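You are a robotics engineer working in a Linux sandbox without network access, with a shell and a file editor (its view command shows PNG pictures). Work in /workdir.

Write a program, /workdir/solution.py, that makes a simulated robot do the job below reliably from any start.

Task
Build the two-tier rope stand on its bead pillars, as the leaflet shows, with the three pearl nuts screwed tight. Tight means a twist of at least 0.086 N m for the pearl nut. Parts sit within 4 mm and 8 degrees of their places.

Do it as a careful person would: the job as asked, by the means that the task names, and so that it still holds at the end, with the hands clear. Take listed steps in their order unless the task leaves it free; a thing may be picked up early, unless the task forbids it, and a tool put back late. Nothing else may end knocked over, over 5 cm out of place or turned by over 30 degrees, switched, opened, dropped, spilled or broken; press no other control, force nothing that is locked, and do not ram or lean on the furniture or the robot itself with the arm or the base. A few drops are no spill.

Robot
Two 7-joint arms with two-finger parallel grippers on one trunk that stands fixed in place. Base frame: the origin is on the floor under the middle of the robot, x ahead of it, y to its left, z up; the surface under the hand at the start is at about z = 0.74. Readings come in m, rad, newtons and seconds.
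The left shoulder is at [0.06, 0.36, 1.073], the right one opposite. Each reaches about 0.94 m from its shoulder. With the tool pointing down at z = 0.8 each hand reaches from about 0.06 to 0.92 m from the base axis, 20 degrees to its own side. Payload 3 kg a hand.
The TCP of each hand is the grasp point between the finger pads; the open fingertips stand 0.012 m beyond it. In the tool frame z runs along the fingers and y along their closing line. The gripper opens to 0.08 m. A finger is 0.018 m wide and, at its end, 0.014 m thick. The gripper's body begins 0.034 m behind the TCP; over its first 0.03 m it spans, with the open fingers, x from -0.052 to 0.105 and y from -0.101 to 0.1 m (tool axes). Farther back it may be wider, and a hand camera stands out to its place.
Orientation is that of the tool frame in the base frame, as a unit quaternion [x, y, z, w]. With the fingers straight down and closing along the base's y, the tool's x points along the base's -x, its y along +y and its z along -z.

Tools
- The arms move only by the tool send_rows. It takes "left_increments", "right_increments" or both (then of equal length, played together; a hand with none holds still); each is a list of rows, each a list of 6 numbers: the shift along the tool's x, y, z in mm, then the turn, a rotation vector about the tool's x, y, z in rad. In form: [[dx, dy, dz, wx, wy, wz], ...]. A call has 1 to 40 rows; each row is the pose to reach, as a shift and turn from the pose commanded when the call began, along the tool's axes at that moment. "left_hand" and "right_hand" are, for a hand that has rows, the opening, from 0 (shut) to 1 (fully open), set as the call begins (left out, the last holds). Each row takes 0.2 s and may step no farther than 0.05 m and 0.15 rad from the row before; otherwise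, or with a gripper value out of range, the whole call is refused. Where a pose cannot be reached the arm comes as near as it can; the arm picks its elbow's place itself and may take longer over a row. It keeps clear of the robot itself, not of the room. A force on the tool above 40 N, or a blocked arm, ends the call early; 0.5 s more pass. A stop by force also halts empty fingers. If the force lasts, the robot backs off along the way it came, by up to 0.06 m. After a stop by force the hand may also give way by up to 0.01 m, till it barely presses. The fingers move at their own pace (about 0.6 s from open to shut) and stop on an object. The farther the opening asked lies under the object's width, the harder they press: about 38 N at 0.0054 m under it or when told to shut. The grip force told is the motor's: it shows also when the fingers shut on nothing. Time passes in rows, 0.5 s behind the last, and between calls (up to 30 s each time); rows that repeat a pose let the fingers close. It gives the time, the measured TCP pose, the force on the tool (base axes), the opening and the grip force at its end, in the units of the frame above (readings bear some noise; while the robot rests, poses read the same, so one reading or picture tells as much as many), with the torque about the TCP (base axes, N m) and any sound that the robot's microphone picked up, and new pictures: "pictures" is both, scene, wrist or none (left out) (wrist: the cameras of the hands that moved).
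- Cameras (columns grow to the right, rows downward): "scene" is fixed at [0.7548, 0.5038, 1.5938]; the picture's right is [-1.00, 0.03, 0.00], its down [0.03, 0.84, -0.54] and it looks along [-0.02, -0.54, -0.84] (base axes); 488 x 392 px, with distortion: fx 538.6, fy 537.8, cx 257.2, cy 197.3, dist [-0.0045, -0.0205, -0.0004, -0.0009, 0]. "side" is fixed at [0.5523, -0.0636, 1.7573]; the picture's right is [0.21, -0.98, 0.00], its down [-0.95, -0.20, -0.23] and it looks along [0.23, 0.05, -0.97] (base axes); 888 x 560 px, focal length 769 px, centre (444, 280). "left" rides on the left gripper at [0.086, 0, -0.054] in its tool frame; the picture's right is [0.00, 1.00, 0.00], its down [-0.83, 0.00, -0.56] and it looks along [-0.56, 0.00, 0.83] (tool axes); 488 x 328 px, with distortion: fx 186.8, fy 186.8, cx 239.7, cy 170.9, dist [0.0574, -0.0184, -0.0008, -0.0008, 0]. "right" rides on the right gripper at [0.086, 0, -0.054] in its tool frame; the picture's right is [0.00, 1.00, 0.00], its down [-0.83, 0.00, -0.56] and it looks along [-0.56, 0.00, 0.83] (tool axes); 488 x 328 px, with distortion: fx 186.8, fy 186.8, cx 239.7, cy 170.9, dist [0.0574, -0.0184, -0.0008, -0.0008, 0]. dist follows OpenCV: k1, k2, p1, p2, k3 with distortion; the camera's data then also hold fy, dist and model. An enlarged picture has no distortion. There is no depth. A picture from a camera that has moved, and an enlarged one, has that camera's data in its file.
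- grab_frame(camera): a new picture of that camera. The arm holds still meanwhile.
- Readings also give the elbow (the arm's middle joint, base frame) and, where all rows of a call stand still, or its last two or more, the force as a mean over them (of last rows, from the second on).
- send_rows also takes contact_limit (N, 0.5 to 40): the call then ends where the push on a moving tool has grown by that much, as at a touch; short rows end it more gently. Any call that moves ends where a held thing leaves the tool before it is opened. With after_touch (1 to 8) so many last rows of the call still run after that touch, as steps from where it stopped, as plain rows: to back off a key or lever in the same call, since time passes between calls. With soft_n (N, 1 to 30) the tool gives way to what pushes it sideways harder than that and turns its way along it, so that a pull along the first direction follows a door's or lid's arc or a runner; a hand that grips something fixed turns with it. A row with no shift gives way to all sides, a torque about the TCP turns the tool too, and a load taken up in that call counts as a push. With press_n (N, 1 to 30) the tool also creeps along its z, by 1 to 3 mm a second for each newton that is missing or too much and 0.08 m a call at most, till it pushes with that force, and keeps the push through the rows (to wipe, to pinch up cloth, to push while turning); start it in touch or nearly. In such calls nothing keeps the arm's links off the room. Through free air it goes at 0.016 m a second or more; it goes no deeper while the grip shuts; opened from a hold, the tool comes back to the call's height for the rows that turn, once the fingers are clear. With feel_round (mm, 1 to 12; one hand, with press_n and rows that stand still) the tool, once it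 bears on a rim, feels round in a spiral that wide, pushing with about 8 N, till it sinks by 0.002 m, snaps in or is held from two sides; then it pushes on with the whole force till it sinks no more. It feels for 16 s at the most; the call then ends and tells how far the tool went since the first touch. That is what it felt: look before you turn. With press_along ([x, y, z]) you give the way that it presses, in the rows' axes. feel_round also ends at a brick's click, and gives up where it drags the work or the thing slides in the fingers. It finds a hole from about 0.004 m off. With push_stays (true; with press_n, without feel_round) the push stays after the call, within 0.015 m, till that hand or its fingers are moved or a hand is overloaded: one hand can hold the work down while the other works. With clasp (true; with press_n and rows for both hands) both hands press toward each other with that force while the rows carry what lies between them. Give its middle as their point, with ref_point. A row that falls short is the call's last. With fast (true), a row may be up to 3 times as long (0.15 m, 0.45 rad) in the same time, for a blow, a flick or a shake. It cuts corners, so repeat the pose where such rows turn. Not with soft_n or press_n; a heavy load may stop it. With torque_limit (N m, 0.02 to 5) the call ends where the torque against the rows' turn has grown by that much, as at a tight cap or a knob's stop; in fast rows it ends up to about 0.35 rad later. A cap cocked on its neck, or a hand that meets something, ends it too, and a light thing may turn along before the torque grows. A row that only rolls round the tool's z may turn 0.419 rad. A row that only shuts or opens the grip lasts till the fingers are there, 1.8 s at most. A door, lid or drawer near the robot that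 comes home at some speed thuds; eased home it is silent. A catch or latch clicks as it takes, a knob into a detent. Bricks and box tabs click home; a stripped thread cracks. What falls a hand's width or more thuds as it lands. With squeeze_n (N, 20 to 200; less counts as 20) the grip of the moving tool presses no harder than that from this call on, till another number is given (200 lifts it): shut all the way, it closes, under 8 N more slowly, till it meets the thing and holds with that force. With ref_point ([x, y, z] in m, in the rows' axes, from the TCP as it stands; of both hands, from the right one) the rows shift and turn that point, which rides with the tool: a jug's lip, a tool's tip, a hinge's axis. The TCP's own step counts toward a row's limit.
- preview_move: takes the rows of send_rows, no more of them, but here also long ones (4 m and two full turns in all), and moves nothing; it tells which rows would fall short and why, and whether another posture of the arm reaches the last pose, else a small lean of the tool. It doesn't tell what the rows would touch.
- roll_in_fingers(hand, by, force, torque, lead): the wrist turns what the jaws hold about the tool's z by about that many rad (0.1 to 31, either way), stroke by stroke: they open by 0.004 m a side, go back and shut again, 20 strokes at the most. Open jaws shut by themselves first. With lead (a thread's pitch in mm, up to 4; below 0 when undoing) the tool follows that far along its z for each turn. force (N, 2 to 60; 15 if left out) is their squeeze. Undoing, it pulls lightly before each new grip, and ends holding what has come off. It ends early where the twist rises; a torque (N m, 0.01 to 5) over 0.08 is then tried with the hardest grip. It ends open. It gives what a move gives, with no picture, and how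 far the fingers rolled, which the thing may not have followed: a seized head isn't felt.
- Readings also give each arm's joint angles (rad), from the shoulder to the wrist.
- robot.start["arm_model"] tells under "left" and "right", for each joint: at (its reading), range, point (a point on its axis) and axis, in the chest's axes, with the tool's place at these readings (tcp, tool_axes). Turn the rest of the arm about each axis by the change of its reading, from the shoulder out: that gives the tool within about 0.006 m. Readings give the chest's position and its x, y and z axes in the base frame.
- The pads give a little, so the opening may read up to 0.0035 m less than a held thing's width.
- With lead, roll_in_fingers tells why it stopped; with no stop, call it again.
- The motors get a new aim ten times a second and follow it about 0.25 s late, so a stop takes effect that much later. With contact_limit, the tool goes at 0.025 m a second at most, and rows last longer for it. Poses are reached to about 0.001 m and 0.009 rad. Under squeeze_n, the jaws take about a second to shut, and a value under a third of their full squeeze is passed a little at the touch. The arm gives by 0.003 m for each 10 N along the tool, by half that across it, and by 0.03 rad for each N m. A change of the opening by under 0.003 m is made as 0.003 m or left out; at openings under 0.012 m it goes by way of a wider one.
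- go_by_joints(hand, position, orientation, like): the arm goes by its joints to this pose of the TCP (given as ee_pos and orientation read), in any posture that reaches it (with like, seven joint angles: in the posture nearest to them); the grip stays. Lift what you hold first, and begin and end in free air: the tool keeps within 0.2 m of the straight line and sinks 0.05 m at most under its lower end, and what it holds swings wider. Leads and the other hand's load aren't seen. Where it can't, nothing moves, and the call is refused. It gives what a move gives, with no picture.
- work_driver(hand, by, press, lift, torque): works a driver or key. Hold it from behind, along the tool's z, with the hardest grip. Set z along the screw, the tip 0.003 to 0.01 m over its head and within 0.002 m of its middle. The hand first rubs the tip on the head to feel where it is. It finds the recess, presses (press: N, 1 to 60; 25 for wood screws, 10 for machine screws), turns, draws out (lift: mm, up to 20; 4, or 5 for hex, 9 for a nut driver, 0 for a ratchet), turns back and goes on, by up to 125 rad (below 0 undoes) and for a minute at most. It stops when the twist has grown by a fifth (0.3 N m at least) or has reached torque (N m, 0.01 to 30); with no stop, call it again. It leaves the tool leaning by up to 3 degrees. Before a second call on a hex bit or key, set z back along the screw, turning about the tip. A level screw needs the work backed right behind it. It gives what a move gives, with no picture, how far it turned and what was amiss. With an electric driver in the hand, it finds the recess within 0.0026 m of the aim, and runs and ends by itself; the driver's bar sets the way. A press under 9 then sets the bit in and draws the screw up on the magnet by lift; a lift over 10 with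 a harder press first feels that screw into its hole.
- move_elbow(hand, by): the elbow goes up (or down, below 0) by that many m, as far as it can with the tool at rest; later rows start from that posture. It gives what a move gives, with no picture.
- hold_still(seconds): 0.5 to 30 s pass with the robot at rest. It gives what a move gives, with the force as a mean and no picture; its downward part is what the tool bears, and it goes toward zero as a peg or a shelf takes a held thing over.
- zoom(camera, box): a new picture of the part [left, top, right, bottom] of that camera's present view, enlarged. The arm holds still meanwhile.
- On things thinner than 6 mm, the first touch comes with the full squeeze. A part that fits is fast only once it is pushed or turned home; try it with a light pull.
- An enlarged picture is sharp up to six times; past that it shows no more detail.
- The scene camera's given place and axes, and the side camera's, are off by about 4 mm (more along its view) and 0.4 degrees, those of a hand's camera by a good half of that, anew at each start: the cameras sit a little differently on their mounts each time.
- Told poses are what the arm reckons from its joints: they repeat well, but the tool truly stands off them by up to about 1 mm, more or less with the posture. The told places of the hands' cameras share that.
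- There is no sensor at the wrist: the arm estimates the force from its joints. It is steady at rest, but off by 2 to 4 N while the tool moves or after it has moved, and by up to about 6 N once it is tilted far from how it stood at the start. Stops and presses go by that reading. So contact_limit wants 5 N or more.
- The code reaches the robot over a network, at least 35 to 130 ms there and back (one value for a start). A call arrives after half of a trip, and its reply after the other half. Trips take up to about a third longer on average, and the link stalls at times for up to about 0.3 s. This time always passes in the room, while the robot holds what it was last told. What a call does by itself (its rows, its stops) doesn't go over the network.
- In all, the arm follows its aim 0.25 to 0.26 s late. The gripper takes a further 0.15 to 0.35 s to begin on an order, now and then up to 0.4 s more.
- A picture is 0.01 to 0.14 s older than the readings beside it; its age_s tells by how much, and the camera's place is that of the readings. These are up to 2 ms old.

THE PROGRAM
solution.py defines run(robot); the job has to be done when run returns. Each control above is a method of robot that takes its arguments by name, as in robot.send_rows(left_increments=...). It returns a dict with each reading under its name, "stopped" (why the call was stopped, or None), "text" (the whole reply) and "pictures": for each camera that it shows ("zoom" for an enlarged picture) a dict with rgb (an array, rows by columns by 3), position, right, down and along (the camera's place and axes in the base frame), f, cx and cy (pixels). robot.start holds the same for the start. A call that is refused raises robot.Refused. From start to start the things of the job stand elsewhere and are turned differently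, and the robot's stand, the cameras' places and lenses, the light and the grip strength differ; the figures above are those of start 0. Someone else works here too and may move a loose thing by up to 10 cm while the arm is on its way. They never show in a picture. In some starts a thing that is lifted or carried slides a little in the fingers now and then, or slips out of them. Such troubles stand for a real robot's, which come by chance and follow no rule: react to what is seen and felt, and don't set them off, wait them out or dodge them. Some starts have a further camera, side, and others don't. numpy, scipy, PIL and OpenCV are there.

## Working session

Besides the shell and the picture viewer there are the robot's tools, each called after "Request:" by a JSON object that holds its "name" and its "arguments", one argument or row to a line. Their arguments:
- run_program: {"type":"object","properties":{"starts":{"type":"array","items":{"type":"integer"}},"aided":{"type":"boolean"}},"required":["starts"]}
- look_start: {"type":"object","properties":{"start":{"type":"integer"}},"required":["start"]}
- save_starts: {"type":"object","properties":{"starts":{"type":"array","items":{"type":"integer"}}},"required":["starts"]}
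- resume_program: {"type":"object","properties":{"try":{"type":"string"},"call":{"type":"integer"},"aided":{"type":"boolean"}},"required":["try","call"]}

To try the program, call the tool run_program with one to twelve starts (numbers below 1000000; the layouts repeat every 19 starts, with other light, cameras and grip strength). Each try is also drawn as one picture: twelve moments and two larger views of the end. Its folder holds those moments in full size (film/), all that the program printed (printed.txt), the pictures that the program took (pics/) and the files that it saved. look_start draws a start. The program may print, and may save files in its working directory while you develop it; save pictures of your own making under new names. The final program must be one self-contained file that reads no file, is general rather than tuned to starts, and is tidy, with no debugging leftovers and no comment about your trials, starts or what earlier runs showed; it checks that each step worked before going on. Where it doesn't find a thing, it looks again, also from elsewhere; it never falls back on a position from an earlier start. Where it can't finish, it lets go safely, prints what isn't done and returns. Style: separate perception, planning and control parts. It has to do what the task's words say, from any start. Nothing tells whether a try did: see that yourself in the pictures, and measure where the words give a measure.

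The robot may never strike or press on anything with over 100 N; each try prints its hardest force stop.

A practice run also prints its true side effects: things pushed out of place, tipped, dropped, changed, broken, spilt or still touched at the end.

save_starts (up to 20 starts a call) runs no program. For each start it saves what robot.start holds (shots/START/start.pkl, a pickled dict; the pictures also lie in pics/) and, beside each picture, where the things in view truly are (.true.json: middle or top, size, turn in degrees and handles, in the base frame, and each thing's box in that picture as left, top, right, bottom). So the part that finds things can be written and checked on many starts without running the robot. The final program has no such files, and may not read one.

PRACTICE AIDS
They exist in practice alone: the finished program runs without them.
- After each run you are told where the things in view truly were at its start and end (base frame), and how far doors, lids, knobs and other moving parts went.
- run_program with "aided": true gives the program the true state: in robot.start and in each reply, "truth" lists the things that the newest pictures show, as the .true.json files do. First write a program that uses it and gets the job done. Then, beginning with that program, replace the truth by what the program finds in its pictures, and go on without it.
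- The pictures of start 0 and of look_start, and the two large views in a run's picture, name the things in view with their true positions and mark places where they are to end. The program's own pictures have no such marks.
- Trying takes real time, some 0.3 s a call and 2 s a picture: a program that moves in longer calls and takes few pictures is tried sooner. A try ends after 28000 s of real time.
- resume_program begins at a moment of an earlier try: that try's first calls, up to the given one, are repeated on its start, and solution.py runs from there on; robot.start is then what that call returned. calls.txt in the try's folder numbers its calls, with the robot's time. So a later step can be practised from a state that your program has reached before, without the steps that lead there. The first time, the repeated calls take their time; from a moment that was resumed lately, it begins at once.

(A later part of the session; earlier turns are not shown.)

```bash
cd /workdir; cat src/a_head.py src/c_plan.py
```

```text
"""Builds the two-tier rope stand: three pillars of beads, the small tray, three pearl nuts.

The file has four parts: what is known of the parts and the hand, perception,
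planning, and control (the hands, then the steps of the job).
Lengths are in metres, angles in radians, places in the base frame.
"""
from collections import Counter
from contextlib import suppress
from dataclasses import dataclass, field
from functools import cached_property, partial, reduce
from itertools import combinations_with_replacement, product

import cv2
import numpy as np
from scipy.spatial.distance import cdist
from scipy.spatial.transform import Rotation

# ======================================================================================
# The parts and the hand
# ======================================================================================

NAMES = {"large": "large tray", "small": "small tray", "blue": "blue bead", "pearl": "pearl bead", "nut": "nut"}
LAYERS = ("blue", "pearl", "blue")  # the leaflet's order of beads, from below

BEAD_RADIUS, BEAD_HEIGHT, BEAD_FACE = 0.0154, 0.026, 0.0096
BALL_RADIUS, BALL_HEIGHT, COLLAR_RADIUS, COLLAR_HEIGHT = 0.013, 0.023, 0.012, 0.015
ROD_RADIUS, ROD_TOP, ROD_CIRCLE, STUD_LENGTH = 0.00295, 0.1035, 0.044, 0.009
ROPE_RADIUS = 0.0028
THREAD_PITCH, THREAD_TRAVEL = 0.001, 0.006
TIGHT = 0.086  # N m

# Of the trays: the blue rope's centre line, and the top of the floor.
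RIM_RADIUS = {"large": 0.089, "small": 0.075}
RIM_HEIGHT = {"large": 0.0346, "small": 0.0198}
FLOOR = {"large": 0.010, "small": 0.006}
PILLAR_TOP = FLOOR["large"] + len(LAYERS) * BEAD_HEIGHT

# The height of each thing's place over the ground, when it stands and when it lies on its side.
STANDING = {"blue": BEAD_HEIGHT / 2, "pearl": BEAD_HEIGHT / 2, "nut": BALL_HEIGHT, "large": 0.0, "small": 0.0}
LYING = {"blue": BEAD_RADIUS, "pearl": BEAD_RADIUS, "nut": BALL_RADIUS}

TABLE_HEIGHT = 0.74
FULL_OPENING = 0.08
FINGERTIP = 0.012  # how far the fingers reach beyond the TCP
UP = np.array([0.0, 0.0, 1.0])
THIRD = 2 * np.pi / 3


class Setback(Exception):
    """A step did not work out; it may be tried again after a new look."""


def unit(v):
    return v / np.linalg.norm(v, axis=-1, keepdims=True)


def heading(angle):
    """Level unit vectors at these angles."""
    angle = np.asarray(angle, float)
    return np.stack([np.cos(angle), np.sin(angle), np.zeros_like(angle)], -1)


def circle(count):
    return heading(np.linspace(0, 2 * np.pi, count, endpoint=False))


def wrap(angle, period=2 * np.pi):
    return (angle + period / 2) % period - period / 2


def rotation(vector):
    return Rotation.from_rotvec(vector).as_matrix()


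def apart(a, b):
    """The level distance between places."""
    return np.linalg.norm(np.asarray(a)[..., :2] - np.asarray(b)[..., :2], axis=-1)


def balls(places, radius):
    """Rows of x, y, z, radius."""
    places = np.reshape(places, (-1, 3))
    return np.c_[places, np.full(len(places), radius)]


def balls_of(things):
    return np.concatenate([np.zeros((0, 4))] + [thing.balls for thing in things])


def gap_between(some, others):
    """The least distance between two sets of balls."""
    return (cdist(some[:, :3], others[:, :3]) - some[:, 3:] - others[:, 3]).min(initial=np.inf)


@dataclass(eq=False, frozen=True)
class Thing:
    """A rigid thing. The place is the middle of a bead or of a nut's pearl, or of a tray's underside."""
    kind: str
    place: np.ndarray
    turn: np.ndarray = field(default_factory=lambda: np.eye(3))

    @property
    def is_tray(self):
        return self.kind in RIM_RADIUS

    @property
    def axis(self):
        return self.turn[:, 2]

    @property
    def tilt(self):
        return np.arccos(np.clip(self.axis[2], -1, 1))

    @property
    def stands(self):
        return self.tilt < 0.05

    @property
    def yaw(self):
        return np.arctan2(self.turn[1, 0], self.turn[0, 0])

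    @property
    def ground(self):
        """The height of what a bead or nut rests on."""
        return self.place[2] - (STANDING if self.stands else LYING)[self.kind]

    @cached_property
    def balls(self):
        """Balls that stand for its body."""
        if self.kind == "nut":
            return np.r_[balls(self.place, BALL_RADIUS), balls(self.at(-0.013 * UP), 0.0135)]
        if not self.is_tray:
            return balls(self.place, BEAD_RADIUS + 0.0005)
        radius = RIM_RADIUS[self.kind]
        wall = [radius * circle(90) + height * UP for height in np.arange(RIM_HEIGHT[self.kind], 0.002, -0.0056)]
        floor = np.mgrid[-6:7, -6:7, 0:1].reshape(3, -1).T * 0.014
        floor = floor[np.linalg.norm(floor, axis=1) < radius] + (FLOOR[self.kind] - 0.004) * UP
        return balls(self.at(np.concatenate(wall + [floor])), ROPE_RADIUS + 0.0003)

    def at(self, local):
        return self.place + np.asarray(local) @ self.turn.T

    def sites(self, height):
        """A tray's three rods or holes, at this height over its underside."""
        return self.at(ROD_CIRCLE * circle(3) + height * UP)

    def moved(self, shift, spin=(0.0, 0.0, 0.0)):
        return Thing(self.kind, self.place + shift, rotation(spin) @ self.turn)

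    def flipped(self):
        return self.moved(0.0, np.pi * self.turn[:, 0])

    def within(self, frame):
        """The same thing in the axes of another."""
        return Thing(self.kind, (self.place - frame.place) @ frame.turn, frame.turn.T @ self.turn)

    def on(self, frame):
        """Undoes `within`."""
        return Thing(self.kind, frame.at(self.place), frame.turn @ self.turn)


@dataclass
class World:
    """What is believed to be where."""
    board: float = TABLE_HEIGHT
    stand: Thing = None  # the large tray with its rods
    stand_lost: bool = True
    loose: list = field(default_factory=list)
    held: dict = field(default_factory=dict)  # by hand, in its tool frame
    first_places: list = field(default_factory=list)
    beads_on: list = field(default_factory=lambda: [0, 0, 0])
    top_on: bool = False
    nut_turn: dict = field(default_factory=dict)  # by rod: how far its nut has been turned
    snug: set = field(default_factory=set)
    tight: dict = field(default_factory=dict)  # by rod: the twist that its nut took

    def bead_seat(self, rod, layer):
        return Thing(LAYERS[layer], self.stand.sites(FLOOR["large"] + (layer + 0.5) * BEAD_HEIGHT)[rod])

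    def top_seat(self):
        return Thing("small", self.stand.at(PILLAR_TOP * UP), self.stand.turn)

    def nut_seat(self, rod):
        """Where the nut is, or will be at first, on its way down the thread."""
        left = max(THREAD_TRAVEL - self.nut_turn.get(rod, 0.0) / (2 * np.pi) * THREAD_PITCH, 0.0)
        return Thing("nut", self.stand.sites(PILLAR_TOP + FLOOR["small"] + left + BALL_HEIGHT)[rod])

    def open_seats(self):
        """By rod, the seats that the leaflet fills next."""
        layer = min(self.beads_on)
        if layer < len(LAYERS):
            return {rod: self.bead_seat(rod, layer) for rod in range(3) if self.beads_on[rod] == layer}
        if not self.top_on:
            return {0: self.top_seat()}
        return {rod: self.nut_seat(rod) for rod in range(3) if rod not in self.nut_turn}

    def fill(self, rod):
        """Notes that the open seat of this rod has its part."""
        kind = self.open_seats()[rod].kind
        if kind == "small":
            self.top_on = True
        elif kind == "nut":
            self.nut_turn[rod] = 0.0
        else:
            self.beads_on[rod] += 1

    def fitted(self):
        """All that is on the rods."""
        beads = [self.bead_seat(rod, layer) for rod in range(3) for layer in range(self.beads_on[rod])]
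        return beads + ([self.top_seat()] if self.top_on else []) + [self.nut_seat(rod) for rod in self.nut_turn]

    def missing(self):
        """The kinds of which fewer are accounted for than the job takes."""
        known = Counter(thing.kind for thing in self.loose + self.fitted() + list(self.held.values()))
        return set(Counter(3 * LAYERS + ("small",) + 3 * ("nut",)) - known) | ({"large"} if self.stand_lost else set())

    def beside_stand(self):
        """The loose things that would not go along with the stand, as balls."""
        return balls_of(thing for thing in self.loose if apart(thing.place, self.stand.place) > RIM_RADIUS["large"])

    def floors(self):
        """What a bead or nut may rest on besides the board, each as its middle and its radius, the uppermost last."""
        beside_board = [(np.r_[part.place[:2], TABLE_HEIGHT], 0.05) for part in self.loose
                        if not part.is_tray and part.ground < (self.board + TABLE_HEIGHT) / 2]
        trays = [thing for thing in [self.stand] + self.loose if thing and thing.is_tray and thing.stands]
        trays += [self.top_seat()] if self.top_on else []
        return beside_board + [(tray.at(FLOOR[tray.kind] * UP), RIM_RADIUS[tray.kind]) for tray in trays]

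    def level_under(self, places):
        level = np.full(np.shape(places)[:-1], self.board)
        for middle, radius in self.floors():
            level = np.where(apart(places, middle) < radius, middle[2], level)
        return level

    def obstacles(self, without=()):
        """All that is on the board, as balls, less these loose things."""
        found = [balls_of(thing for thing in self.loose if thing not in without), balls_of(self.fitted())]
        if self.stand:
            heights = np.arange(ROD_TOP - ROD_RADIUS, FLOOR["large"], -0.006)
            found += [self.stand.balls, balls([self.stand.sites(height) for height in heights], ROD_RADIUS)]
        return np.concatenate(found)


def tool_in(readings, side):
    turn = Rotation.from_quat(readings[side + "_orientation"]).as_matrix()
    return Thing("tool", np.array(readings[side + "_ee_pos"], float), turn)


def finger_boxes(opening):
    """The fingers as boxes in the tool frame, each as its low and its high corner."""
    boxes = []
    for thick, z_low, z_high in ((0.0145, -0.006, FINGERTIP), (0.021, -0.018, -0.006), (0.027, -0.034, -0.018)):
        boxes.append([(-0.01, opening / 2, z_low), (0.01, opening / 2 + thick, z_high)])
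        boxes.append([(-0.01, -opening / 2 - thick, z_low), (0.01, -opening / 2, z_high)])
    return np.array(boxes)


BODY_BOXES = np.array([
    [(-0.026, -0.104, -0.110), (0.026, 0.104, -0.034)],  # palm
    [(-0.053, -0.018, -0.100), (-0.026, 0.018, -0.048)],  # block on its back
    [(0.072, -0.015, -0.085), (0.110, 0.015, -0.046)],  # camera
    [(0.026, -0.007, -0.110), (0.072, 0.007, -0.065)],  # its stalk
    [(-0.075, -0.090, -0.250), (0.075, 0.090, -0.110)],  # wrist
])



# ======================================================================================
# Planning
# ======================================================================================

ARM_SPAN = 0.703  # from shoulder to wrist, with the elbow still a little bent
WRIST_BACK, WRIST_ASIDE, WRIST_RADIUS = 0.207, 0.088, 0.07
YAW_MIDDLE, YAW_PLAY = np.radians(47), np.radians(155)  # the last joint's range about the arm's bearing
INWARD_LEAN = np.radians(16)  # how far the fingers may point back towards the shoulder
LEANS = np.radians([0, -10, -18, -25, -32, -40, -50, 12, 25])
MARGIN, LEAST_MARGIN = 0.003, 0.001

# By kind: the opening to come with, how far back the hand looks first, and where its fingertips pinch a wall.
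OPENING = {"blue": 0.044, "pearl": 0.044, "nut": 0.04, "large": 0.026, "small": 0.024}
NARROW_OPENING = {"blue": 0.036, "pearl": 0.036, "nut": 0.032}
HOVER = {"blue": 0.05, "pearl": 0.05, "nut": 0.05, "large": 0.11, "small": 0.11}
PINCH_HEIGHT = {"large": 0.017, "small": 0.009}
STAGING = 0.018  # how far over a rod's tip a part is aimed


def make_pose(place, yaw, lean=0.0):
    """A pose is [x, y, z, yaw, lean, roll]. With all angles zero the fingers point down and close along y.

    A lean swings the fingers away from the hand's camera, towards the yaw's heading.
    """
    return np.array([*place, yaw, lean, 0.0])


def tool_at(pose):
    turn = Rotation.from_euler("ZYX", [pose[3], -pose[4], pose[5]]).as_matrix()
    return Thing("tool", pose[:3], turn * [-1.0, 1.0, -1.0])


def shifted(pose, by):
    return pose + np.r_[by, 0.0, 0.0, 0.0]


def raised(pose, by):
    return shifted(pose, by * UP)


def backed(pose, by):
    return shifted(pose, -by * tool_at(pose).axis)


def in_hand(thing, pose):
    """A thing in the tool frame once it is gripped at this pose. A bead's top is the face nearer the palm."""
    held = thing.within(tool_at(pose))
    return held.flipped() if thing.kind in LAYERS and held.axis[2] > 0 else held


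def rise_of(seat, world):
    """How far a thing goes down the rods from their tips to this seat."""
    return world.stand.place[2] + ROD_TOP - (seat.place[2] - STANDING[seat.kind])


def room_at(places, things):
    """The level distance from each place to the nearest of these balls."""
    return (cdist(places[:, :2], things[:, :2]) - things[:, 3]).min(1, initial=1.0)


def is_cramped(thing, world):
    """Whether a bead or nut lies in a tray or close by something."""
    return not thing.is_tray and gap_between(thing.balls, world.obstacles(without=[thing])) < 0.018


def is_among_rods(part, world):
    return not world.top_on and apart(part.place, world.stand.place) < RIM_RADIUS["large"]


def opening_for(thing, world):
    return (NARROW_OPENING if is_cramped(thing, world) else OPENING)[thing.kind]


def roomy_spots(part, world):
    """Places near a cramped part where the fingers would get at it, and the things that it can't be pushed through."""
    things = world.obstacles(without=[part])
    things = things[np.abs(things[:, 2] - part.place[2]) < 0.012]
    if is_among_rods(part, world):
        return world.stand.at(-0.052 * circle(3)), things
    spots = part.place + 0.03 * circle(12)
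    return [spots[room_at(spots, things).argmax()]], things


class Planner:
    """Reach, clearance and the choice of poses for one arm."""

    def __init__(self, side, shoulder, world):
        self.shoulder, self.world = shoulder, world
        self.yaw_middle = YAW_MIDDLE if side == "right" else -YAW_MIDDLE
        self.tried = []  # poses that have not helped since the job last got on

    # ---- what the arm can do ----

    def bearing(self, place):
        return np.arctan2(place[1] - self.shoulder[1], place[0] - self.shoulder[0])

    def middle_yaw(self, place):
        return self.bearing(place) + self.yaw_middle

    def pose_of(self, tool):
        """The tool's pose, its yaw counted as the last joint would get there."""
        yaw, pitch, roll = Rotation.from_matrix(tool.turn * [-1.0, 1.0, -1.0]).as_euler("ZYX")
        middle = self.middle_yaw(tool.place)
        return np.r_[tool.place, middle + wrap(yaw - middle), -pitch, roll]

    def holding(self, held, target):
        """The pose that brings a held thing to the target's pose."""
        turn = target.turn @ held.turn.T
        return self.pose_of(Thing("tool", target.place - turn @ held.place, turn))

    def wrist(self, tool):
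        flange = tool.place - WRIST_BACK * tool.axis
        inward = self.shoulder - flange
        return flange + WRIST_ASIDE * unit(inward - (inward @ tool.axis) * tool.axis)

    def reaches(self, pose, slack=0.0):
        tool = tool_at(pose)
        return (np.linalg.norm(self.wrist(tool) - self.shoulder) <= ARM_SPAN + slack
                and abs(pose[3] - self.middle_yaw(pose)) <= YAW_PLAY + 15 * slack
                and tool.axis @ heading(self.bearing(pose)) >= -np.sin(INWARD_LEAN + 15 * slack))

    def clearance(self, pose, opening, things, held=None):
        """The least gap from the hand, and what it holds, to these balls and to what is under it."""
        tool, boxes = tool_at(pose), np.r_[BODY_BOXES, finger_boxes(opening)]
        lowest = pose[2] + (boxes * tool.turn[2]).min(1).sum(1).min()
        local = (things[:, :3] - tool.place) @ tool.turn
        beside = np.maximum(np.maximum(boxes[:, None, 0] - local, local - boxes[:, None, 1]), 0)
        level = self.world.level_under(pose)
        gaps = [lowest - level + MARGIN, (np.linalg.norm(beside, axis=2) - things[:, 3]).min(initial=np.inf),
                gap_between(balls(self.wrist(tool), WRIST_RADIUS), things)]
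        if held:
            load = np.c_[tool.at(held.balls[:, :3]), held.balls[:, 3]]
            gaps += [gap_between(load, things), (load[:, 2] - load[:, 3]).min() - min(level, self.world.board)]
        return min(gaps)

    def route(self, start, goal, opening, held=None):
        """Waypoints from start to goal: straight if that is clear, else over the things, turning nearer in."""
        things = self.world.obstacles()
        wanted = min([0.012] + [self.clearance(pose, opening, things, held) - 0.001 for pose in (start, goal)])

        def is_clear(a, b):
            steps = int(max(np.linalg.norm(b[:3] - a[:3]) / 0.012, np.abs(b[3:] - a[3:]).max() / 0.12)) + 1
            least = max(wanted, MARGIN) if apart(a, b) > 0.01 else wanted
            return all(self.reaches(pose, slack=0.008) and self.clearance(pose, opening, things, held) >= least
                       for pose in np.linspace(a, b, steps + 1)[1:])

        options = [[goal]]
        for z in max(start[2], goal[2]) + np.arange(0.0, 0.19, 0.02):
            over_start, over_goal = raised(start, z - start[2]), raised(goal, z - goal[2])
            between = (over_start[:3] + over_goal[:3]) / 2
            between -= max(apart(between, self.shoulder) - 0.66, 0.0) * heading(self.bearing(between))
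            upright = [make_pose(between, end[3]) for end in (start, goal)]
            options += [[over_start, over_goal, goal], [over_start, *upright, over_goal, goal]]
        return next((legs for legs in options if all(map(is_clear, [start] + legs, legs))), None)

    # ---- choosing poses; each choice is a cost and a pose, or infinity and None ----

    def cheapest(self, options, surcharge):
        """The best of these (cost, pose) options, counting the surcharge that each pose turns out to have."""
        best_cost, best = np.inf, None
        for cost, pose in sorted(options, key=lambda option: option[0]):
            if cost >= best_cost:
                break
            if self.reaches(pose):
                cost += sum(apart(pose, old) < 0.03 and abs(pose[3] - old[3]) < 0.6 for old in self.tried)
                cost += surcharge(pose) if cost < best_cost else 0.0
                if cost < best_cost:
                    best_cost, best = cost, pose
        return best_cost, best

    def crowding(self, poses, opening, things, margin=MARGIN):
        """A cost for how tight it gets at these poses; infinite if any is blocked or out of reach."""
        least = 0.007
        for pose in poses:
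            least = min(least, self.clearance(pose, opening, things))
            if least < margin or not self.reaches(pose):
                return np.inf
        return 150 * (0.007 - least)

    def effort(self, pose):
        """A cost for an awkward pose."""
        stretch = max(apart(pose, self.shoulder) - 0.7, 0.0)
        return 3 * np.hypot(pose[4], pose[5]) + 0.06 * abs(pose[3] - self.bearing(pose)) + stretch

    def tray_grips(self, tray):
        """Poses that pinch a tray's wall."""
        leans = [0.0] if tray.stands else [0.0, 0.35, -0.35]
        for angle, across, lean in product(np.arange(24) * np.pi / 12, (np.pi / 2, -np.pi / 2), leans):
            height = PINCH_HEIGHT[tray.kind] + FINGERTIP + 0.008 * abs(lean)
            local = make_pose(RIM_RADIUS[tray.kind] * heading(angle) + height * UP, angle + across, lean)
            yield 0.0, self.pose_of(tool_at(local).on(tray))

    def part_grips(self, part):
        """Poses that close across a bead's or nut's axis, and for a cramped one also askew and off its middle."""
        along = np.arctan2(part.axis[1], part.axis[0])
        turns = np.arange(36) * np.pi / 18 if part.stands else [0.0, np.pi]
        rolls, asides, back = [0.0], [0.0], 0.005
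        if is_cramped(part, self.world):
            turns = [turn for turn in np.arange(72) * np.pi / 36
                     if part.stands or part.kind != "nut" or abs(np.sin(turn)) < 0.3]
            rolls, asides, back = [0.0, 0.35, -0.35], [0.0, 0.004, -0.004, 0.007, -0.007], 0.0075
        for turn, lean, roll in product(turns, LEANS, rolls):
            pose = self.pose_of(tool_at(np.r_[part.place, turn + along * (not part.stands), lean, roll]))
            tool = tool_at(pose)
            for aside in asides:
                place = tool.at([aside, 0.0, -max(back, 0.005 + 0.0035 * lean ** 2)])
                yield 3e4 * aside ** 2 + 2 * abs(tool.turn[:, 1] @ part.axis), np.r_[place, pose[3:]]

    def approach(self, thing):
        """The cost of going in for a thing, as a function of the pose that grips it."""
        things = self.world.obstacles(without=[] if thing.is_tray else [thing])
        opening, margin = opening_for(thing, self.world), LEAST_MARGIN if is_cramped(thing, self.world) else MARGIN

        def cost(pose):
            axis = tool_at(pose).axis
            way = [shifted(pose, -by * axis) for by in np.linspace(0, HOVER[thing.kind], 8)]
            return self.crowding(way + [raised(pose, 0.02)], opening, things, margin)
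        return cost

    def grasp(self, thing, then=lambda held: 0.0):
        """Where to take hold of a thing; `then` tells what the next move would cost with it held so."""
        approach = self.approach(thing)

        def surcharge(pose):
            cost = approach(pose)
            return cost + then(in_hand(thing, pose)) if cost < np.inf else cost

        grips = self.tray_grips(thing) if thing.is_tray else self.part_grips(thing)
        return self.cheapest([(fault + self.effort(pose), pose) for fault, pose in grips], surcharge)

    def nudge(self, part, push, opening):
        """From where a fingertip can give a part this level push."""
        things, way = self.world.obstacles(without=[part]), unit(push)
        behind = part.place - (part.balls[:, 3] - (part.balls[:, :3] - part.place) @ way).max() * way
        tips = [(0.0, 0.0145)] if opening == 0 else [(side * (opening / 2 + 0.007), 0.0075) for side in (1, -1)]
        options = []
        for quarter, lean, (y, half), height in product(range(4), (0, 0.25, -0.25, 0.5, -0.5), tips, (-0.002, 0.006)):
            tool = tool_at(make_pose(behind, np.arctan2(way[1], way[0]) + quarter * np.pi / 2, lean))
            tip = behind - (0.002 + (half if quarter % 2 else 0.01)) * way + height * UP
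            pose = self.pose_of(tool.moved(tip - tool.at([0.0, y, FINGERTIP])))
            options.append((0.3 * self.effort(pose) + 30 * height, pose))
        return self.cheapest(options, lambda pose: 0.3 * self.crowding(
            [shifted(pose, share * push) for share in np.linspace(0, 1, 6)]
            + [raised(pose, by) for by in np.arange(0.01, 0.1, 0.015)], opening, things, LEAST_MARGIN))

    def nudges(self, part):
        """Ways to push a cramped part to where there is room, each as cost, pose, push and opening."""
        spots, things = roomy_spots(part, self.world)
        for spot, veer, opening in product(spots, np.arange(-3, 4) * 0.35, (0.0, FULL_OPENING)):
            wanted = np.r_[(spot - part.place)[:2], 0.0]
            length = np.clip(np.linalg.norm(wanted) * np.cos(veer), 0.012, 0.04)
            way = rotation(veer * UP) @ unit(wanted)
            if room_at(np.linspace(part.place, part.place + length * way, 6), things).min() > 0.008:
                cost, pose = self.nudge(part, (length + 0.003) * way, opening)
                yield cost + 40 * apart(part.place + length * way, spot), pose, (length + 0.003) * way, opening

    def seatings(self, held, seat):
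        """The poses that put a held thing on its seat, in any of the turns that fit."""
        turns = np.arange(3) * THIRD if held.is_tray else np.arange(36) * np.pi / 18
        return [self.holding(held, seat.moved(0.0, turn * UP)) for turn in turns]

    def shortfall(self, pose, seat, things):
        """How far short of a seating pose the hand has to stop on its way down."""
        for by in np.linspace(rise_of(seat, self.world), 0, 24):
            lower = raised(pose, by)
            if not self.reaches(lower) or self.clearance(lower, OPENING[seat.kind], things) < MARGIN:
                return by + 0.002
        return 0.0

    def seating(self, held, seat, yaw):
        """How to put a held thing on its seat, the yaw near this one. A bead may slide the last way alone."""
        things, rise = self.world.obstacles(), rise_of(seat, self.world)
        allowed = rise - 0.012 if seat.kind in LAYERS else 0.0
        unavoidable = max(rise - 0.042, 0.0)  # the rod's tip then comes to the palm

        def surcharge(seated):
            cost = self.crowding([raised(seated, STAGING)], OPENING[seat.kind], things)
            short = self.shortfall(raised(seated, -rise), seat, things) if cost < np.inf else np.inf
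            return cost + 60 * max(short - unavoidable, 0.0) if short <= allowed else np.inf

        at_tips = [raised(pose, rise) for pose in self.seatings(held, seat)]
        options = [(0.06 * abs(pose[3] - yaw) + np.hypot(pose[4], pose[5]), pose) for pose in at_tips]
        return self.cheapest(options, surcharge)

    def free_spots(self, kind):
        """The roomiest places on the board, between those where things stood at first."""
        spots = np.array([(a + b) / 2 for a, b in combinations_with_replacement(self.world.first_places, 2)])
        spots[:, 2] = self.world.board
        room = room_at(spots, self.world.obstacles()) - RIM_RADIUS.get(kind, 0.025)
        merit = np.minimum(room, 0.08) - 0.5 * np.abs(apart(spots, self.shoulder) - 0.7)
        return [spots[k] for k in np.argsort(-merit) if room[k] > 0.01][:6]

    def resting(self, held, like=None):
        """Where to set a held thing down so that it comes to stand.

        Given a pose, it is laid down with that pose's slant instead, its foot away from the arm.
        """
        things, options = self.world.obstacles(), []
        for (rank, spot), yaw in product(enumerate(self.free_spots(held.kind)), np.arange(12) * np.pi / 6):
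            if like is None:  # a bead or nut rights itself from a small tilt
                pose = self.holding(held, Thing(held.kind, spot, rotation(yaw * UP)))
                leans = pose[4] - np.sign(pose[4]) * np.arange(0, 0.01 if held.is_tray else 0.4, 0.09)
            else:
                pose, leans = self.pose_of(tool_at(np.r_[spot, yaw, like[4:]])), [like[4]]
            for lean in leans:
                leaning = np.r_[0, 0, 0, pose[3], lean, pose[5]]
                thing = held.on(tool_at(leaning))
                height = STANDING[held.kind] + 0.007 * np.sin(thing.tilt) if thing.tilt < 0.7 else LYING[held.kind]
                leaning = shifted(leaning, spot + (height + 0.001) * UP - thing.place)
                fault = 4 * thing.tilt if like is None else 1 + thing.axis @ heading(self.bearing(spot))
                options.append((0.05 * rank + fault + 0.2 * self.effort(leaning), leaning))
        return self.cheapest(options, lambda pose: self.crowding(
            [pose, raised(pose, 0.03), backed(pose, 0.03)], OPENING[held.kind], things))


def farthest_seat(world):
    """The rod to fill next: the one farthest from its parts, so that none is carried over a higher pillar."""
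    def distance(rod):
        return sum(apart(thing.place, seats[rod].place) for thing in world.loose if thing.kind == seats[rod].kind)
    seats = world.open_seats()
    return max(seats, key=distance)


def work_spot(world, shoulders):
    """The nearest place for the large tray where upright hands of both arms reach all three rods, or None."""
    stand, others = world.stand, world.beside_stand()
    moves = np.mgrid[-50:21, -40:41, 0:1].reshape(3, -1).T * 0.004
    stretch = np.max([apart(stand.sites(0) + moves[:, None], shoulder).max(1) for shoulder in shoulders], axis=0)
    moves, stretch = moves[stretch < 0.83], stretch[stretch < 0.83]
    room = room_at(stand.place + moves, others) - RIM_RADIUS["large"]
    cost = np.linalg.norm(moves, axis=1) + 4 * np.maximum(stretch - 0.783, 0) + 3 * np.maximum(0.031 - room, 0)
    spots = stand.place + moves[np.argsort(cost)]
    return next((spot for spot in spots if can_slide(world, spot)), None)


def can_slide(world, spot):
    """Whether the stand can be slid straight to this spot."""
    room = room_at(np.linspace(world.stand.place, spot, 15), world.beside_stand()) - RIM_RADIUS["large"]
    return room.min() >= min(0.011, room[0] - 0.001)
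```

```bash
cd /workdir; cat src/d_hand.py
```

```text
# ======================================================================================
# Control: one hand
# ======================================================================================

GRIP_WIDTH = {"blue": 0.028, "pearl": 0.028, "nut": 0.0245, "large": 0.0075, "small": 0.0075}  # as it reads
GIVE = 0.0003  # of the arm along the tool, for each newton


class Hand:
    """Moves one arm and keeps track of the pose that it was last told."""

    def __init__(self, robot, side, world, shoulders):
        self.robot, self.side, self.world = robot, side, world
        self.plan = Planner(side, shoulders[side], world)
        self.eye = Eye(robot, side, world, list(shoulders.values()))
        self.twists = []
        self._read(robot.start)
        self.aim = self.pose.copy()

    @property
    def held(self):
        return self.world.held.get(self.side)

    @property
    def twist(self):
        """The torque on the tool about the vertical; a single reading is too noisy."""
        return np.mean(self.twists[-3:])

    def grips(self, kind):
        return abs(self.opening - GRIP_WIDTH[kind]) < 0.0045

    def _read(self, readings):
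        self.pose = self.plan.pose_of(tool_in(readings, self.side))
        self.opening = readings[self.side + "_width"]
        self.joints = readings[self.side + "_joint angles"]
        self.twists.append(readings[self.side + "_wrist_torque"][2])

    def _send(self, rows, end, opening=None, **options):
        """Plays rows that lead to the pose `end`. Tells why they were stopped or fell short, if so."""
        options[self.side + "_increments"] = np.round(rows, 5).tolist()
        if opening is not None:
            options[self.side + "_hand"] = min(opening / FULL_OPENING, 1.0)
        try:
            reply = self.robot.send_rows(**options)
        except self.robot.Refused as refusal:
            raise Setback(f"a move was refused: {refusal}") from refusal
        self._read(reply)
        miss = self.pose - end
        miss[3] = wrap(miss[3])
        self.pose[3] = end[3] + miss[3]
        off = max(np.linalg.norm(miss[:3]) / 0.002, np.abs(miss[3:]).max() / 0.02)
        self.aim = self.pose.copy() if reply["stopped"] or off > 1 else end + 0.2 * miss
        if self.held and ("left the tool" in (reply["stopped"] or "") or not self.grips(self.held.kind)):
            raise Setback(f"the {NAMES[self.world.held.pop(self.side).kind]} slipped out of the fingers")
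        return reply["stopped"] or ("it fell short" if off > 3.5 else None)

    def _follow(self, poses, opening=None, **options):
        """Plays a list of poses, in as many calls as that takes."""
        while poses:
            tool, rows = tool_at(self.aim), []
            for pose in poses[:40]:
                step = tool_at(pose).within(tool)
                turn = Rotation.from_matrix(step.turn).as_rotvec()
                if rows and np.linalg.norm(turn) > 2.8:
                    break
                rows.append(np.r_[1000 * step.place, turn])
            stopped = self._send(rows, poses[len(rows) - 1], opening, **options)
            if stopped:
                return stopped
            poses = poses[len(rows):]
        return None

    def _steps(self, waypoints, step):
        poses, here = [], self.aim
        for there in waypoints:
            count = max(np.linalg.norm(there[:3] - here[:3]) / step, np.linalg.norm(there[3:] - here[3:]) / 0.115)
            if count > 0.01:
                poses += poses[-1:] + list(np.linspace(here, there, int(count) + 2)[1:])
            here = there
        return poses or [here]

    def move(self, *waypoints, step=0.03, opening=None):
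        """Goes straight through the waypoints and checks that it got there."""
        stopped = self._follow(self._steps(waypoints, step), opening)
        if stopped:
            raise Setback(f"the {self.side} hand did not get there: {stopped}")

    def travel(self, goal, opening=None):
        """Goes to the goal by a way that is clear of all that is known."""
        legs = self.plan.route(self.aim, goal, max(self.opening, opening or 0.0), self.held)
        if legs is None:
            raise Setback(f"no clear way for the {self.side} hand")
        self.move(*legs, opening=opening)

    def unwind(self):
        """Takes the arm back to its first posture if many moves have let its shoulder drift; the tool stays."""
        first, tool = self.robot.start[self.side + "_joint angles"], tool_at(self.aim)
        if abs(self.joints[0] - first[0]) > 0.6:
            with suppress(self.robot.Refused):
                self._read(self.robot.go_by_joints(hand=self.side, position=tool.place.tolist(), like=list(first),
                                                   orientation=Rotation.from_matrix(tool.turn).as_quat().tolist()))
                self.aim = self.pose.copy()

    def feel(self, goal, limit=6.0):
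        """Goes gently towards the goal till it touches something. Tells how far it then still is."""
        self._follow(self._steps([goal], 0.01), contact_limit=limit)
        return np.linalg.norm(self.pose[:3] - goal[:3])

    def shut(self, force):
        self._follow([self.aim] * 2, 0.0, squeeze_n=force)

    def open(self, opening):
        self.world.held.pop(self.side, None)
        self._follow([self.aim] * 2, opening)

    def spin(self, angle, sink=0.0, rate=0.4, **options):
        """Rolls the upright tool clockwise, seen from above, while it sinks. `rate` is the turn a row."""
        share = np.linspace(0, 1, max(int(abs(angle) / rate) + 2, 4))[1:, None]
        return self._send(share * [0, 0, 1000 * sink, 0, 0, angle], self.aim + [0, 0, -sink, -angle, 0, 0], **options)

    def let_up(self, force):
        """Takes back a push of this force along the tool."""
        self._send([[0, 0, -1000 * GIVE * force, 0, 0, 0]] * 2, self.aim)
        self.aim = self.pose.copy()
```

```bash
cd /workdir; cat src/e_job.py
```

```text
# ======================================================================================
# Control: the steps of the job
# ======================================================================================

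PATIENCE = 14  # steps in a row that may pass without the job getting on
SQUEEZE = {"blue": 25, "pearl": 25, "nut": 25, "large": 25, "small": 60}

# For the left hand, and mirrored for the right: where it waits, and from where it looks around (x, y, yaw).
PARKING = (0.52, 0.33, 0.98)
VANTAGES = [(0.72, 0.17, 0.0), (0.74, 0.17, -3.1), (0.72, 0.0, -1.6), (0.6, 0.1, 0.0), (0.68, 0.36, 0.0)]
VANTAGE_HEIGHT = 0.95

NUT_GRIP = 0.0085  # of the TCP over the pearl's middle, so that the open fingers pass over the tray's rim
NUT_OPENING = 0.034
FIRST_TURN, STROKE, NIP = 0.5, 4.8, 0.8
FREE_TURN = 2 * np.pi * THREAD_TRAVEL / THREAD_PITCH - 3.0  # a nut is sure to run freely for so long
PRESSING = {"press_n": 10, "push_stays": True}  # keeps the stand from turning with a nut
SLIP_SINK = 0.0009  # a nip sinks by more than this only if the fingers slip round the nut
HARD_SQUEEZE = 40


class Job:
    """Does the leaflet's steps one by one, each by what the world shows at the time."""

    def __init__(self, robot):
        start = robot.start
        chest = Thing("chest", np.array(start["chest position"]), np.transpose(start["chest axes"]))
        shoulders = {side: chest.at(start["arm_model"][side]["point"][0]) for side in ("left", "right")}
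        self.world = World()
        self.shoulders = list(shoulders.values())
        self.hands = [Hand(robot, side, self.world, shoulders) for side in shoulders]
        self.active = None  # the hand that is over the board
        self.home = None  # the stand as it stood before it was first slid

    # ---- the order of things ----

    def build(self):
        """Takes step after step; after a setback it gets clear, looks around and goes on from what it finds."""
        best, tries, upset = -1, 0, True
        while tries < PATIENCE:
            tries += 1
            try:
                if upset:
                    self.get_clear()
                    self.survey()
                    self.empty_hands()
                step = self.next_step()
                if step is None:
                    return
                step()
                upset = False
            except Setback as setback:
                print(f"Setback: {setback}.")
                upset = True
            progress = len(self.world.fitted()) + len(self.world.snug) + len(self.world.tight)
            if progress > best:
                best, tries = progress, 0
                for hand in self.hands:
                    hand.plan.tried.clear()

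    def next_step(self):
        world = self.world
        if world.stand_lost:
            raise Setback("the large tray is not to be seen")
        if len(world.tight) == 3:
            return self.slide_home if self.home and can_slide(world, self.home.place) else None
        if max(apart(world.stand.sites(0), shoulder).max() for shoulder in self.shoulders) > 0.795:
            spot = work_spot(world, self.shoulders)
            if spot is not None and apart(spot, world.stand.place) > 0.012:
                return partial(self.slide_stand, world.stand.moved(spot - world.stand.place))
        if len(world.snug) == 3:
            return partial(self.tighten_nut, min(world.snug - world.tight.keys()))
        for rod in world.nut_turn.keys() - world.snug:
            return partial(self.screw_nut, rod)
        return partial(self.put_on, farthest_seat(world))

    def undone(self):
        world = self.world
        counts = [(9 - sum(world.beads_on), "bead(s) not threaded"), (1 - world.top_on, "small tray not put on"),
                  (3 - len(world.tight), "nut(s) not screwed tight")]
        return [f"{count} {what}" for count, what in counts if count]

    def finish(self):
        """Sets down whatever is still held and takes both hands away."""
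        for step in [self.get_clear, self.empty_hands] + [partial(self.park, hand) for hand in self.hands]:
            try:
                step()
            except Setback as setback:
                print(f"Setback: {setback}.")

    # ---- getting about and looking around ----

    def park(self, hand):
        hand.travel(make_pose(np.multiply(PARKING, [1, np.sign(hand.plan.shoulder[1]), 1]), 0.0))
        hand.unwind()

    def use(self, hand):
        """Takes the other hand out of the way."""
        if self.active not in (None, hand):
            self.park(self.active)
        self.active = hand

    def get_clear(self):
        """Lets go of whatever is not being carried, and rises."""
        hand = self.active
        if hand is None or hand.aim[2] > VANTAGE_HEIGHT - 0.02:
            return
        if not hand.held:
            hand.open(max(hand.opening + 0.012, OPENING["small"]))
        top = raised(hand.aim, VANTAGE_HEIGHT - 0.015 - hand.aim[2])
        while not hand.plan.reaches(top, slack=0.004) and apart(top, hand.plan.shoulder) > 0.6:
            top = shifted(top, -0.01 * heading(hand.plan.bearing(top)))
        hand.move(raised(hand.aim, min(0.04, top[2] - hand.aim[2])), top, step=0.015)

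    def survey(self):
        """Looks from one place after another till all parts are accounted for."""
        world = self.world
        if self.active and self.active.eye.calibrated and world.missing():
            self.active.eye.search()
        for x, y, yaw in VANTAGES:
            for hand in sorted(self.hands, key=lambda hand: hand is not self.active):
                if hand.eye.calibrated and not world.missing():
                    continue
                side = np.sign(hand.plan.shoulder[1])
                self.use(hand)
                hand.travel(make_pose([x, side * y, VANTAGE_HEIGHT], side * yaw), None if hand.held else FULL_OPENING)
                if not hand.eye.calibrated:
                    hand.eye.calibrate()
                hand.eye.search()
        if not world.first_places and not world.stand_lost:
            world.first_places = [thing.place for thing in world.loose + [world.stand]]

    # ---- taking and leaving things ----

    def choose(self, things, then=None):
        """The free hand, the thing and the pose for the cheapest grasp, or None."""
        choices = []
        for hand, thing in product([hand for hand in self.hands if not hand.held], things):
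            cost, pose = hand.plan.grasp(thing, *[partial(then, hand)] if then else [])
            if pose is not None:
                choices.append((cost + 0.3 * (hand is not self.active), hand, thing, pose))
        return min(choices, key=lambda choice: choice[0])[1:] if choices else None

    def grip(self, hand, thing, pose, measure):
        """Closes on a thing where `measure` finds it from close by. Gives it as it is then held."""
        self.use(hand)
        hand.plan.tried.append(pose)
        planned, hover = thing.within(tool_at(pose)), HOVER[thing.kind]
        hand.travel(backed(pose, hover), opening_for(thing, self.world))
        thing = measure()
        pose = hand.plan.holding(planned, thing)
        if hand.plan.approach(thing)(pose) == np.inf:
            raise Setback(f"there is no room to take the {NAMES[thing.kind]} this way")
        hand.move(backed(pose, hover), backed(pose, 0.035))
        if hand.feel(pose) > 0.003:
            raise Setback(f"the fingers met something beside the {NAMES[thing.kind]}")
        hand.shut(SQUEEZE[thing.kind])
        if not hand.grips(thing.kind):
            raise Setback(f"the fingers missed the {NAMES[thing.kind]}")
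        return thing

    def pick_up(self, hand, thing, pose):
        world = self.world
        thing = self.grip(hand, thing, pose, partial(hand.eye.measure_loose, thing))
        held = in_hand(thing, hand.pose)
        world.held[hand.side] = held if thing.is_tray else held.moved([0.0, -held.place[1], 0.0])
        world.loose.remove(thing)
        hand.move(raised(hand.aim, 0.025), step=0.015)

    def set_down(self, hand):
        """Stands the held thing on a free spot; if it can't stand yet, lays it where it can be stood up next."""
        self.use(hand)
        held = hand.held
        _, pose = hand.plan.resting(held)
        if pose is None and not held.is_tray:
            _, pose = hand.plan.resting(held, like=hand.aim)
        if pose is None:
            raise Setback(f"there is no place to set the {NAMES[held.kind]} down")
        hand.plan.tried.append(pose)
        hand.travel(raised(pose, 0.03))
        if hand.feel(pose) > 0.006:
            raise Setback(f"the place for the {NAMES[held.kind]} is not free")
        hand.open(OPENING[held.kind])
        hand.move(backed(hand.aim, 0.03))
        self.get_clear()
        self.survey()

    def empty_hands(self):
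        for hand in self.hands:
            if hand.held:
                self.set_down(hand)

    def nudge(self, part):
        """Pushes a cramped part with a fingertip to where there is more room. Tells whether it could."""
        options = [(*option, hand) for hand in self.hands for option in hand.plan.nudges(part) if option[0] < np.inf]
        if not options:
            return False
        _, pose, push, opening, hand = min(options, key=lambda option: option[0])
        self.use(hand)
        hand.plan.tried.append(pose)
        hand.travel(raised(pose, 0.09), opening)
        self.world.loose.remove(part)
        if hand.feel(pose) > 0.004:
            raise Setback(f"the finger did not get behind the {NAMES[part.kind]}")
        hand.feel(shifted(pose, push))
        hand.move(pose, raised(pose, 0.09), step=0.01)
        self.survey()
        return True

    def slide_home(self):
        self.slide_stand(self.home, tries=3)
        self.home = None

    def slide_stand(self, goal, tries=1):
        """Slides the stand over the board by its uppermost rim. The first pinch may turn it; later ones don't."""
        world = self.world

        def rim():
            return world.top_seat() if world.top_on else world.stand

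        def target():
            return Thing(rim().kind, np.r_[goal.place[:2], rim().place[2]], goal.turn)

        def measure():
            hand.eye.look()
            hand.eye.measure_stand()
            hand.eye.note_parts()
            return rim()

        def cost_there(hand, held):
            there = hand.plan.holding(held, target())
            way = np.linspace(hand.plan.holding(held, rim()), there, 8)
            return hand.plan.crowding([*way, raised(there, 0.11)], OPENING["large"], balls_of(world.loose))

        choice = self.choose([rim()], cost_there)
        if choice is None:
            raise Setback("the stand cannot be taken hold of")
        hand, _, pose = choice
        for attempt in range(tries):
            self.grip(hand, rim(), pose, measure)
            self.home = self.home or world.stand
            pose = hand.plan.holding(rim().within(tool_at(hand.aim)), target())
            run_up = [shifted(pose, (pose[:3] - goal.place) * [0.15, 0.15, 0.0])] if attempt else []
            world.stand_lost = True
            hand.move(*run_up, pose, step=0.01)
            hand.open(OPENING[rim().kind])
            world.stand, world.stand_lost = goal, False
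            hand.move(raised(hand.aim, HOVER[rim().kind]))
            measure()
            if apart(world.stand.place, goal.place) < 0.002 and abs(wrap(world.stand.yaw - goal.yaw)) < 0.04:
                break

    # ---- putting parts on the rods ----

    def fetch(self, seat):
        """Picks up a part for this seat, or else moves one so that it can be picked up next."""
        def cost_to_seat(hand, held):
            if held.is_tray:
                return hand.plan.seating(held, seat, 0.0)[0]
            return 0.0 if abs(held.axis[1]) < 0.05 else np.inf

        def cost_to_stand(hand, held):
            return hand.plan.resting(held)[0]

        things = [thing for thing in self.world.loose if thing.kind == seat.kind]
        if not things:
            raise Setback(f"no {NAMES[seat.kind]} is to be seen")
        fallen_in = [thing for thing in things if is_among_rods(thing, self.world)]
        for group in (fallen_in, things):
            choice = self.choose([thing for thing in group if thing.stands], cost_to_seat)
            if choice:
                self.pick_up(*choice)
                return
            choice = self.choose(group, cost_to_stand) or self.choose(group)
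            if choice:
                self.pick_up(*choice)
                self.set_down(choice[0])
                return
            if any(self.nudge(thing) for thing in group if is_cramped(thing, self.world)):
                return
        raise Setback(f"the {NAMES[seat.kind]} cannot be taken hold of")

    def aim_at_seat(self, hand, rod):
        """Carries the held part over its rod and aims it by sight. Gives the pose that has it at the rod's tip."""
        world, eye = self.world, hand.eye
        _, pose = hand.plan.seating(hand.held, world.open_seats()[rod], hand.aim[3])
        if pose is None:
            return None
        hand.plan.tried.append(pose)
        for _ in range(3):
            hand.travel(raised(pose, STAGING))
            eye.look()
            close = eye.measure_held()
            eye.measure_stand([] if hand.held.is_tray else [close, eye.close_up(world.stand.at(0.085 * UP), 0.07)])
            seat, earlier = world.open_seats()[rod], pose
            pose = min(hand.plan.seatings(hand.held, seat), key=lambda seated: abs(seated[3] - earlier[3]))
            pose = raised(pose, rise_of(seat, world))
            if np.linalg.norm(pose[:3] - earlier[:3]) < 0.005 and np.abs(pose[3:] - earlier[3:]).max() < 0.05:
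                return pose
        raise Setback(f"the {NAMES[seat.kind]} does not keep its place in the fingers")

    def put_on(self, rod):
        """Puts the next part on this rod, or the small tray on all three, and checks that it sits there."""
        world = self.world
        if not world.held:
            self.fetch(world.open_seats()[rod])
        hand = next((hand for hand in self.hands if hand.held), None)
        if hand is None:
            return
        self.use(hand)
        at_tip = self.aim_at_seat(hand, rod) if hand.held.kind == world.open_seats()[rod].kind else None
        if at_tip is None:
            self.set_down(hand)
            return

        seat = world.open_seats()[rod]
        rise = rise_of(seat, world)
        if seat.kind == "nut":  # it is to touch the thread
            depth, enough = rise + 0.003, 0.0025
        else:
            depth = rise - max(hand.plan.shortfall(raised(at_tip, -rise), seat, world.obstacles()), 0.001)
            enough = min(depth - 0.002, 0.012)
        hand.move(raised(at_tip, 0.005))
        for limit in (6.0, 12.0):
            hand.feel(raised(at_tip, -depth), limit)
            sunk = at_tip[2] - hand.pose[2]
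            if sunk >= enough:
                break
        if sunk < (0.0 if seat.kind == "nut" else 0.007):
            raise Setback(f"the {NAMES[seat.kind]} does not go on")
        if seat.kind == "nut":
            held = world.held.pop(hand.side)
            hand.move(hand.plan.holding(held, held.on(tool_at(hand.aim)).moved(0.0, -FIRST_TURN * UP)))
        hand.open(OPENING[seat.kind])
        hand.move(raised(hand.aim, sunk + (0.06 if seat.is_tray else STAGING)))
        hand.eye.look()
        if not hand.eye.sees_on(seat):
            raise Setback(f"the {NAMES[seat.kind]} is not on its seat")
        world.fill(rod)

    # ---- screwing ----

    def go_over_nut(self, rod, yaw_of):
        """Brings the nearer hand over a nut, turned as `yaw_of` its middle yaw tells. Gives the hand."""
        place = self.world.nut_seat(rod).place
        hand = min(self.hands, key=lambda hand: apart(place, hand.plan.shoulder) + 0.05 * (hand is not self.active))
        self.use(hand)
        hand.travel(make_pose(place + 0.05 * UP, yaw_of(hand.plan.middle_yaw(place))), NUT_OPENING)
        hand.eye.look()
        hand.eye.measure_stand()
        return hand

    def grip_nut(self, hand, rod, yaw, squeeze):
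        """Closes on a nut where the last view shows it."""
        world = self.world
        seat = world.nut_seat(rod)
        nut = hand.eye.sees_on(seat)
        if nut is None or world.nut_turn[rod] > 2 * FREE_TURN:
            del world.nut_turn[rod]
            world.snug.discard(rod)
            raise Setback("the nut is not going down its stud")
        world.stand = world.stand.moved(np.r_[nut.place[:2] - seat.place[:2], 0.0])
        pose = make_pose(world.nut_seat(rod).place + NUT_GRIP * UP, yaw)
        hand.move(raised(pose, 0.008), pose, step=0.015)
        hand.shut(squeeze)
        if not hand.grips("nut"):
            raise Setback("the fingers missed the nut")

    def screw_nut(self, rod):
        """Runs a nut down its stud stroke by stroke till it is snug."""
        world = self.world
        hand = self.go_over_nut(rod, lambda middle: middle + STROKE / 2)
        wound_back = hand.aim[3]
        while rod not in world.snug:
            self.grip_nut(hand, rod, wound_back, SQUEEZE["nut"])
            if world.nut_turn[rod] + STROKE < FREE_TURN:
                world.nut_turn[rod] += STROKE
                hand.spin(STROKE, sink=STROKE / (2 * np.pi) * THREAD_PITCH)
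            else:
                self.nip_up(hand, rod)
            hand.open(NUT_OPENING)
            hand.move(raised(hand.aim, 0.012))
            if rod not in world.snug:
                hand.spin(hand.aim[3] - wound_back)
                hand.eye.look()
        hand.move(raised(hand.aim, 0.03))

    def nip_up(self, hand, rod):
        """Turns a lightly gripped nut on in short nips till the fingers slip round it, which makes them sink."""
        hand.spin(0.0, **PRESSING)
        for _ in range(round(STROKE / NIP)):
            height = hand.pose[2]
            self.world.nut_turn[rod] += NIP
            hand.spin(NIP, rate=0.12, **PRESSING)
            if height - hand.pose[2] > SLIP_SINK:
                self.world.snug.add(rod)
                break
        hand.let_up(PRESSING["press_n"])

    def tighten_nut(self, rod):
        """Turns a snug nut on with a hard grip, a little at a time, till the wrist feels well over the twist asked."""
        world = self.world
        outward = world.stand.yaw + rod * THIRD  # so turned, the fingers keep away from the rim
        hand = self.go_over_nut(rod, lambda middle: middle + wrap(outward - middle, np.pi))
        self.grip_nut(hand, rod, hand.aim[3], HARD_SQUEEZE)
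        hand.spin(0.0, **PRESSING)
        at_rest = hand.twist
        for count in range(8):
            hand.spin(0.045, **PRESSING)
            if count >= 2 and hand.twist - at_rest > 2.5 * TIGHT:
                break
        twist = hand.twist - at_rest
        hand.let_up(PRESSING["press_n"])
        hand.open(NUT_OPENING)
        hand.move(raised(hand.aim, 0.04))
        if twist < 1.5 * TIGHT:
            world.snug.discard(rod)
            raise Setback("the nut is not tight yet")
        world.tight[rod] = twist


def run(robot):
    job = Job(robot)
    job.build()
    job.finish()
    undone = job.undone()
    twists = ", ".join(f"{twist:.2f}" for twist in job.world.tight.values())
    print(f"Not done: {', '.join(undone)}." if undone else f"The stand is built; its nuts took {twists} N m.")
```

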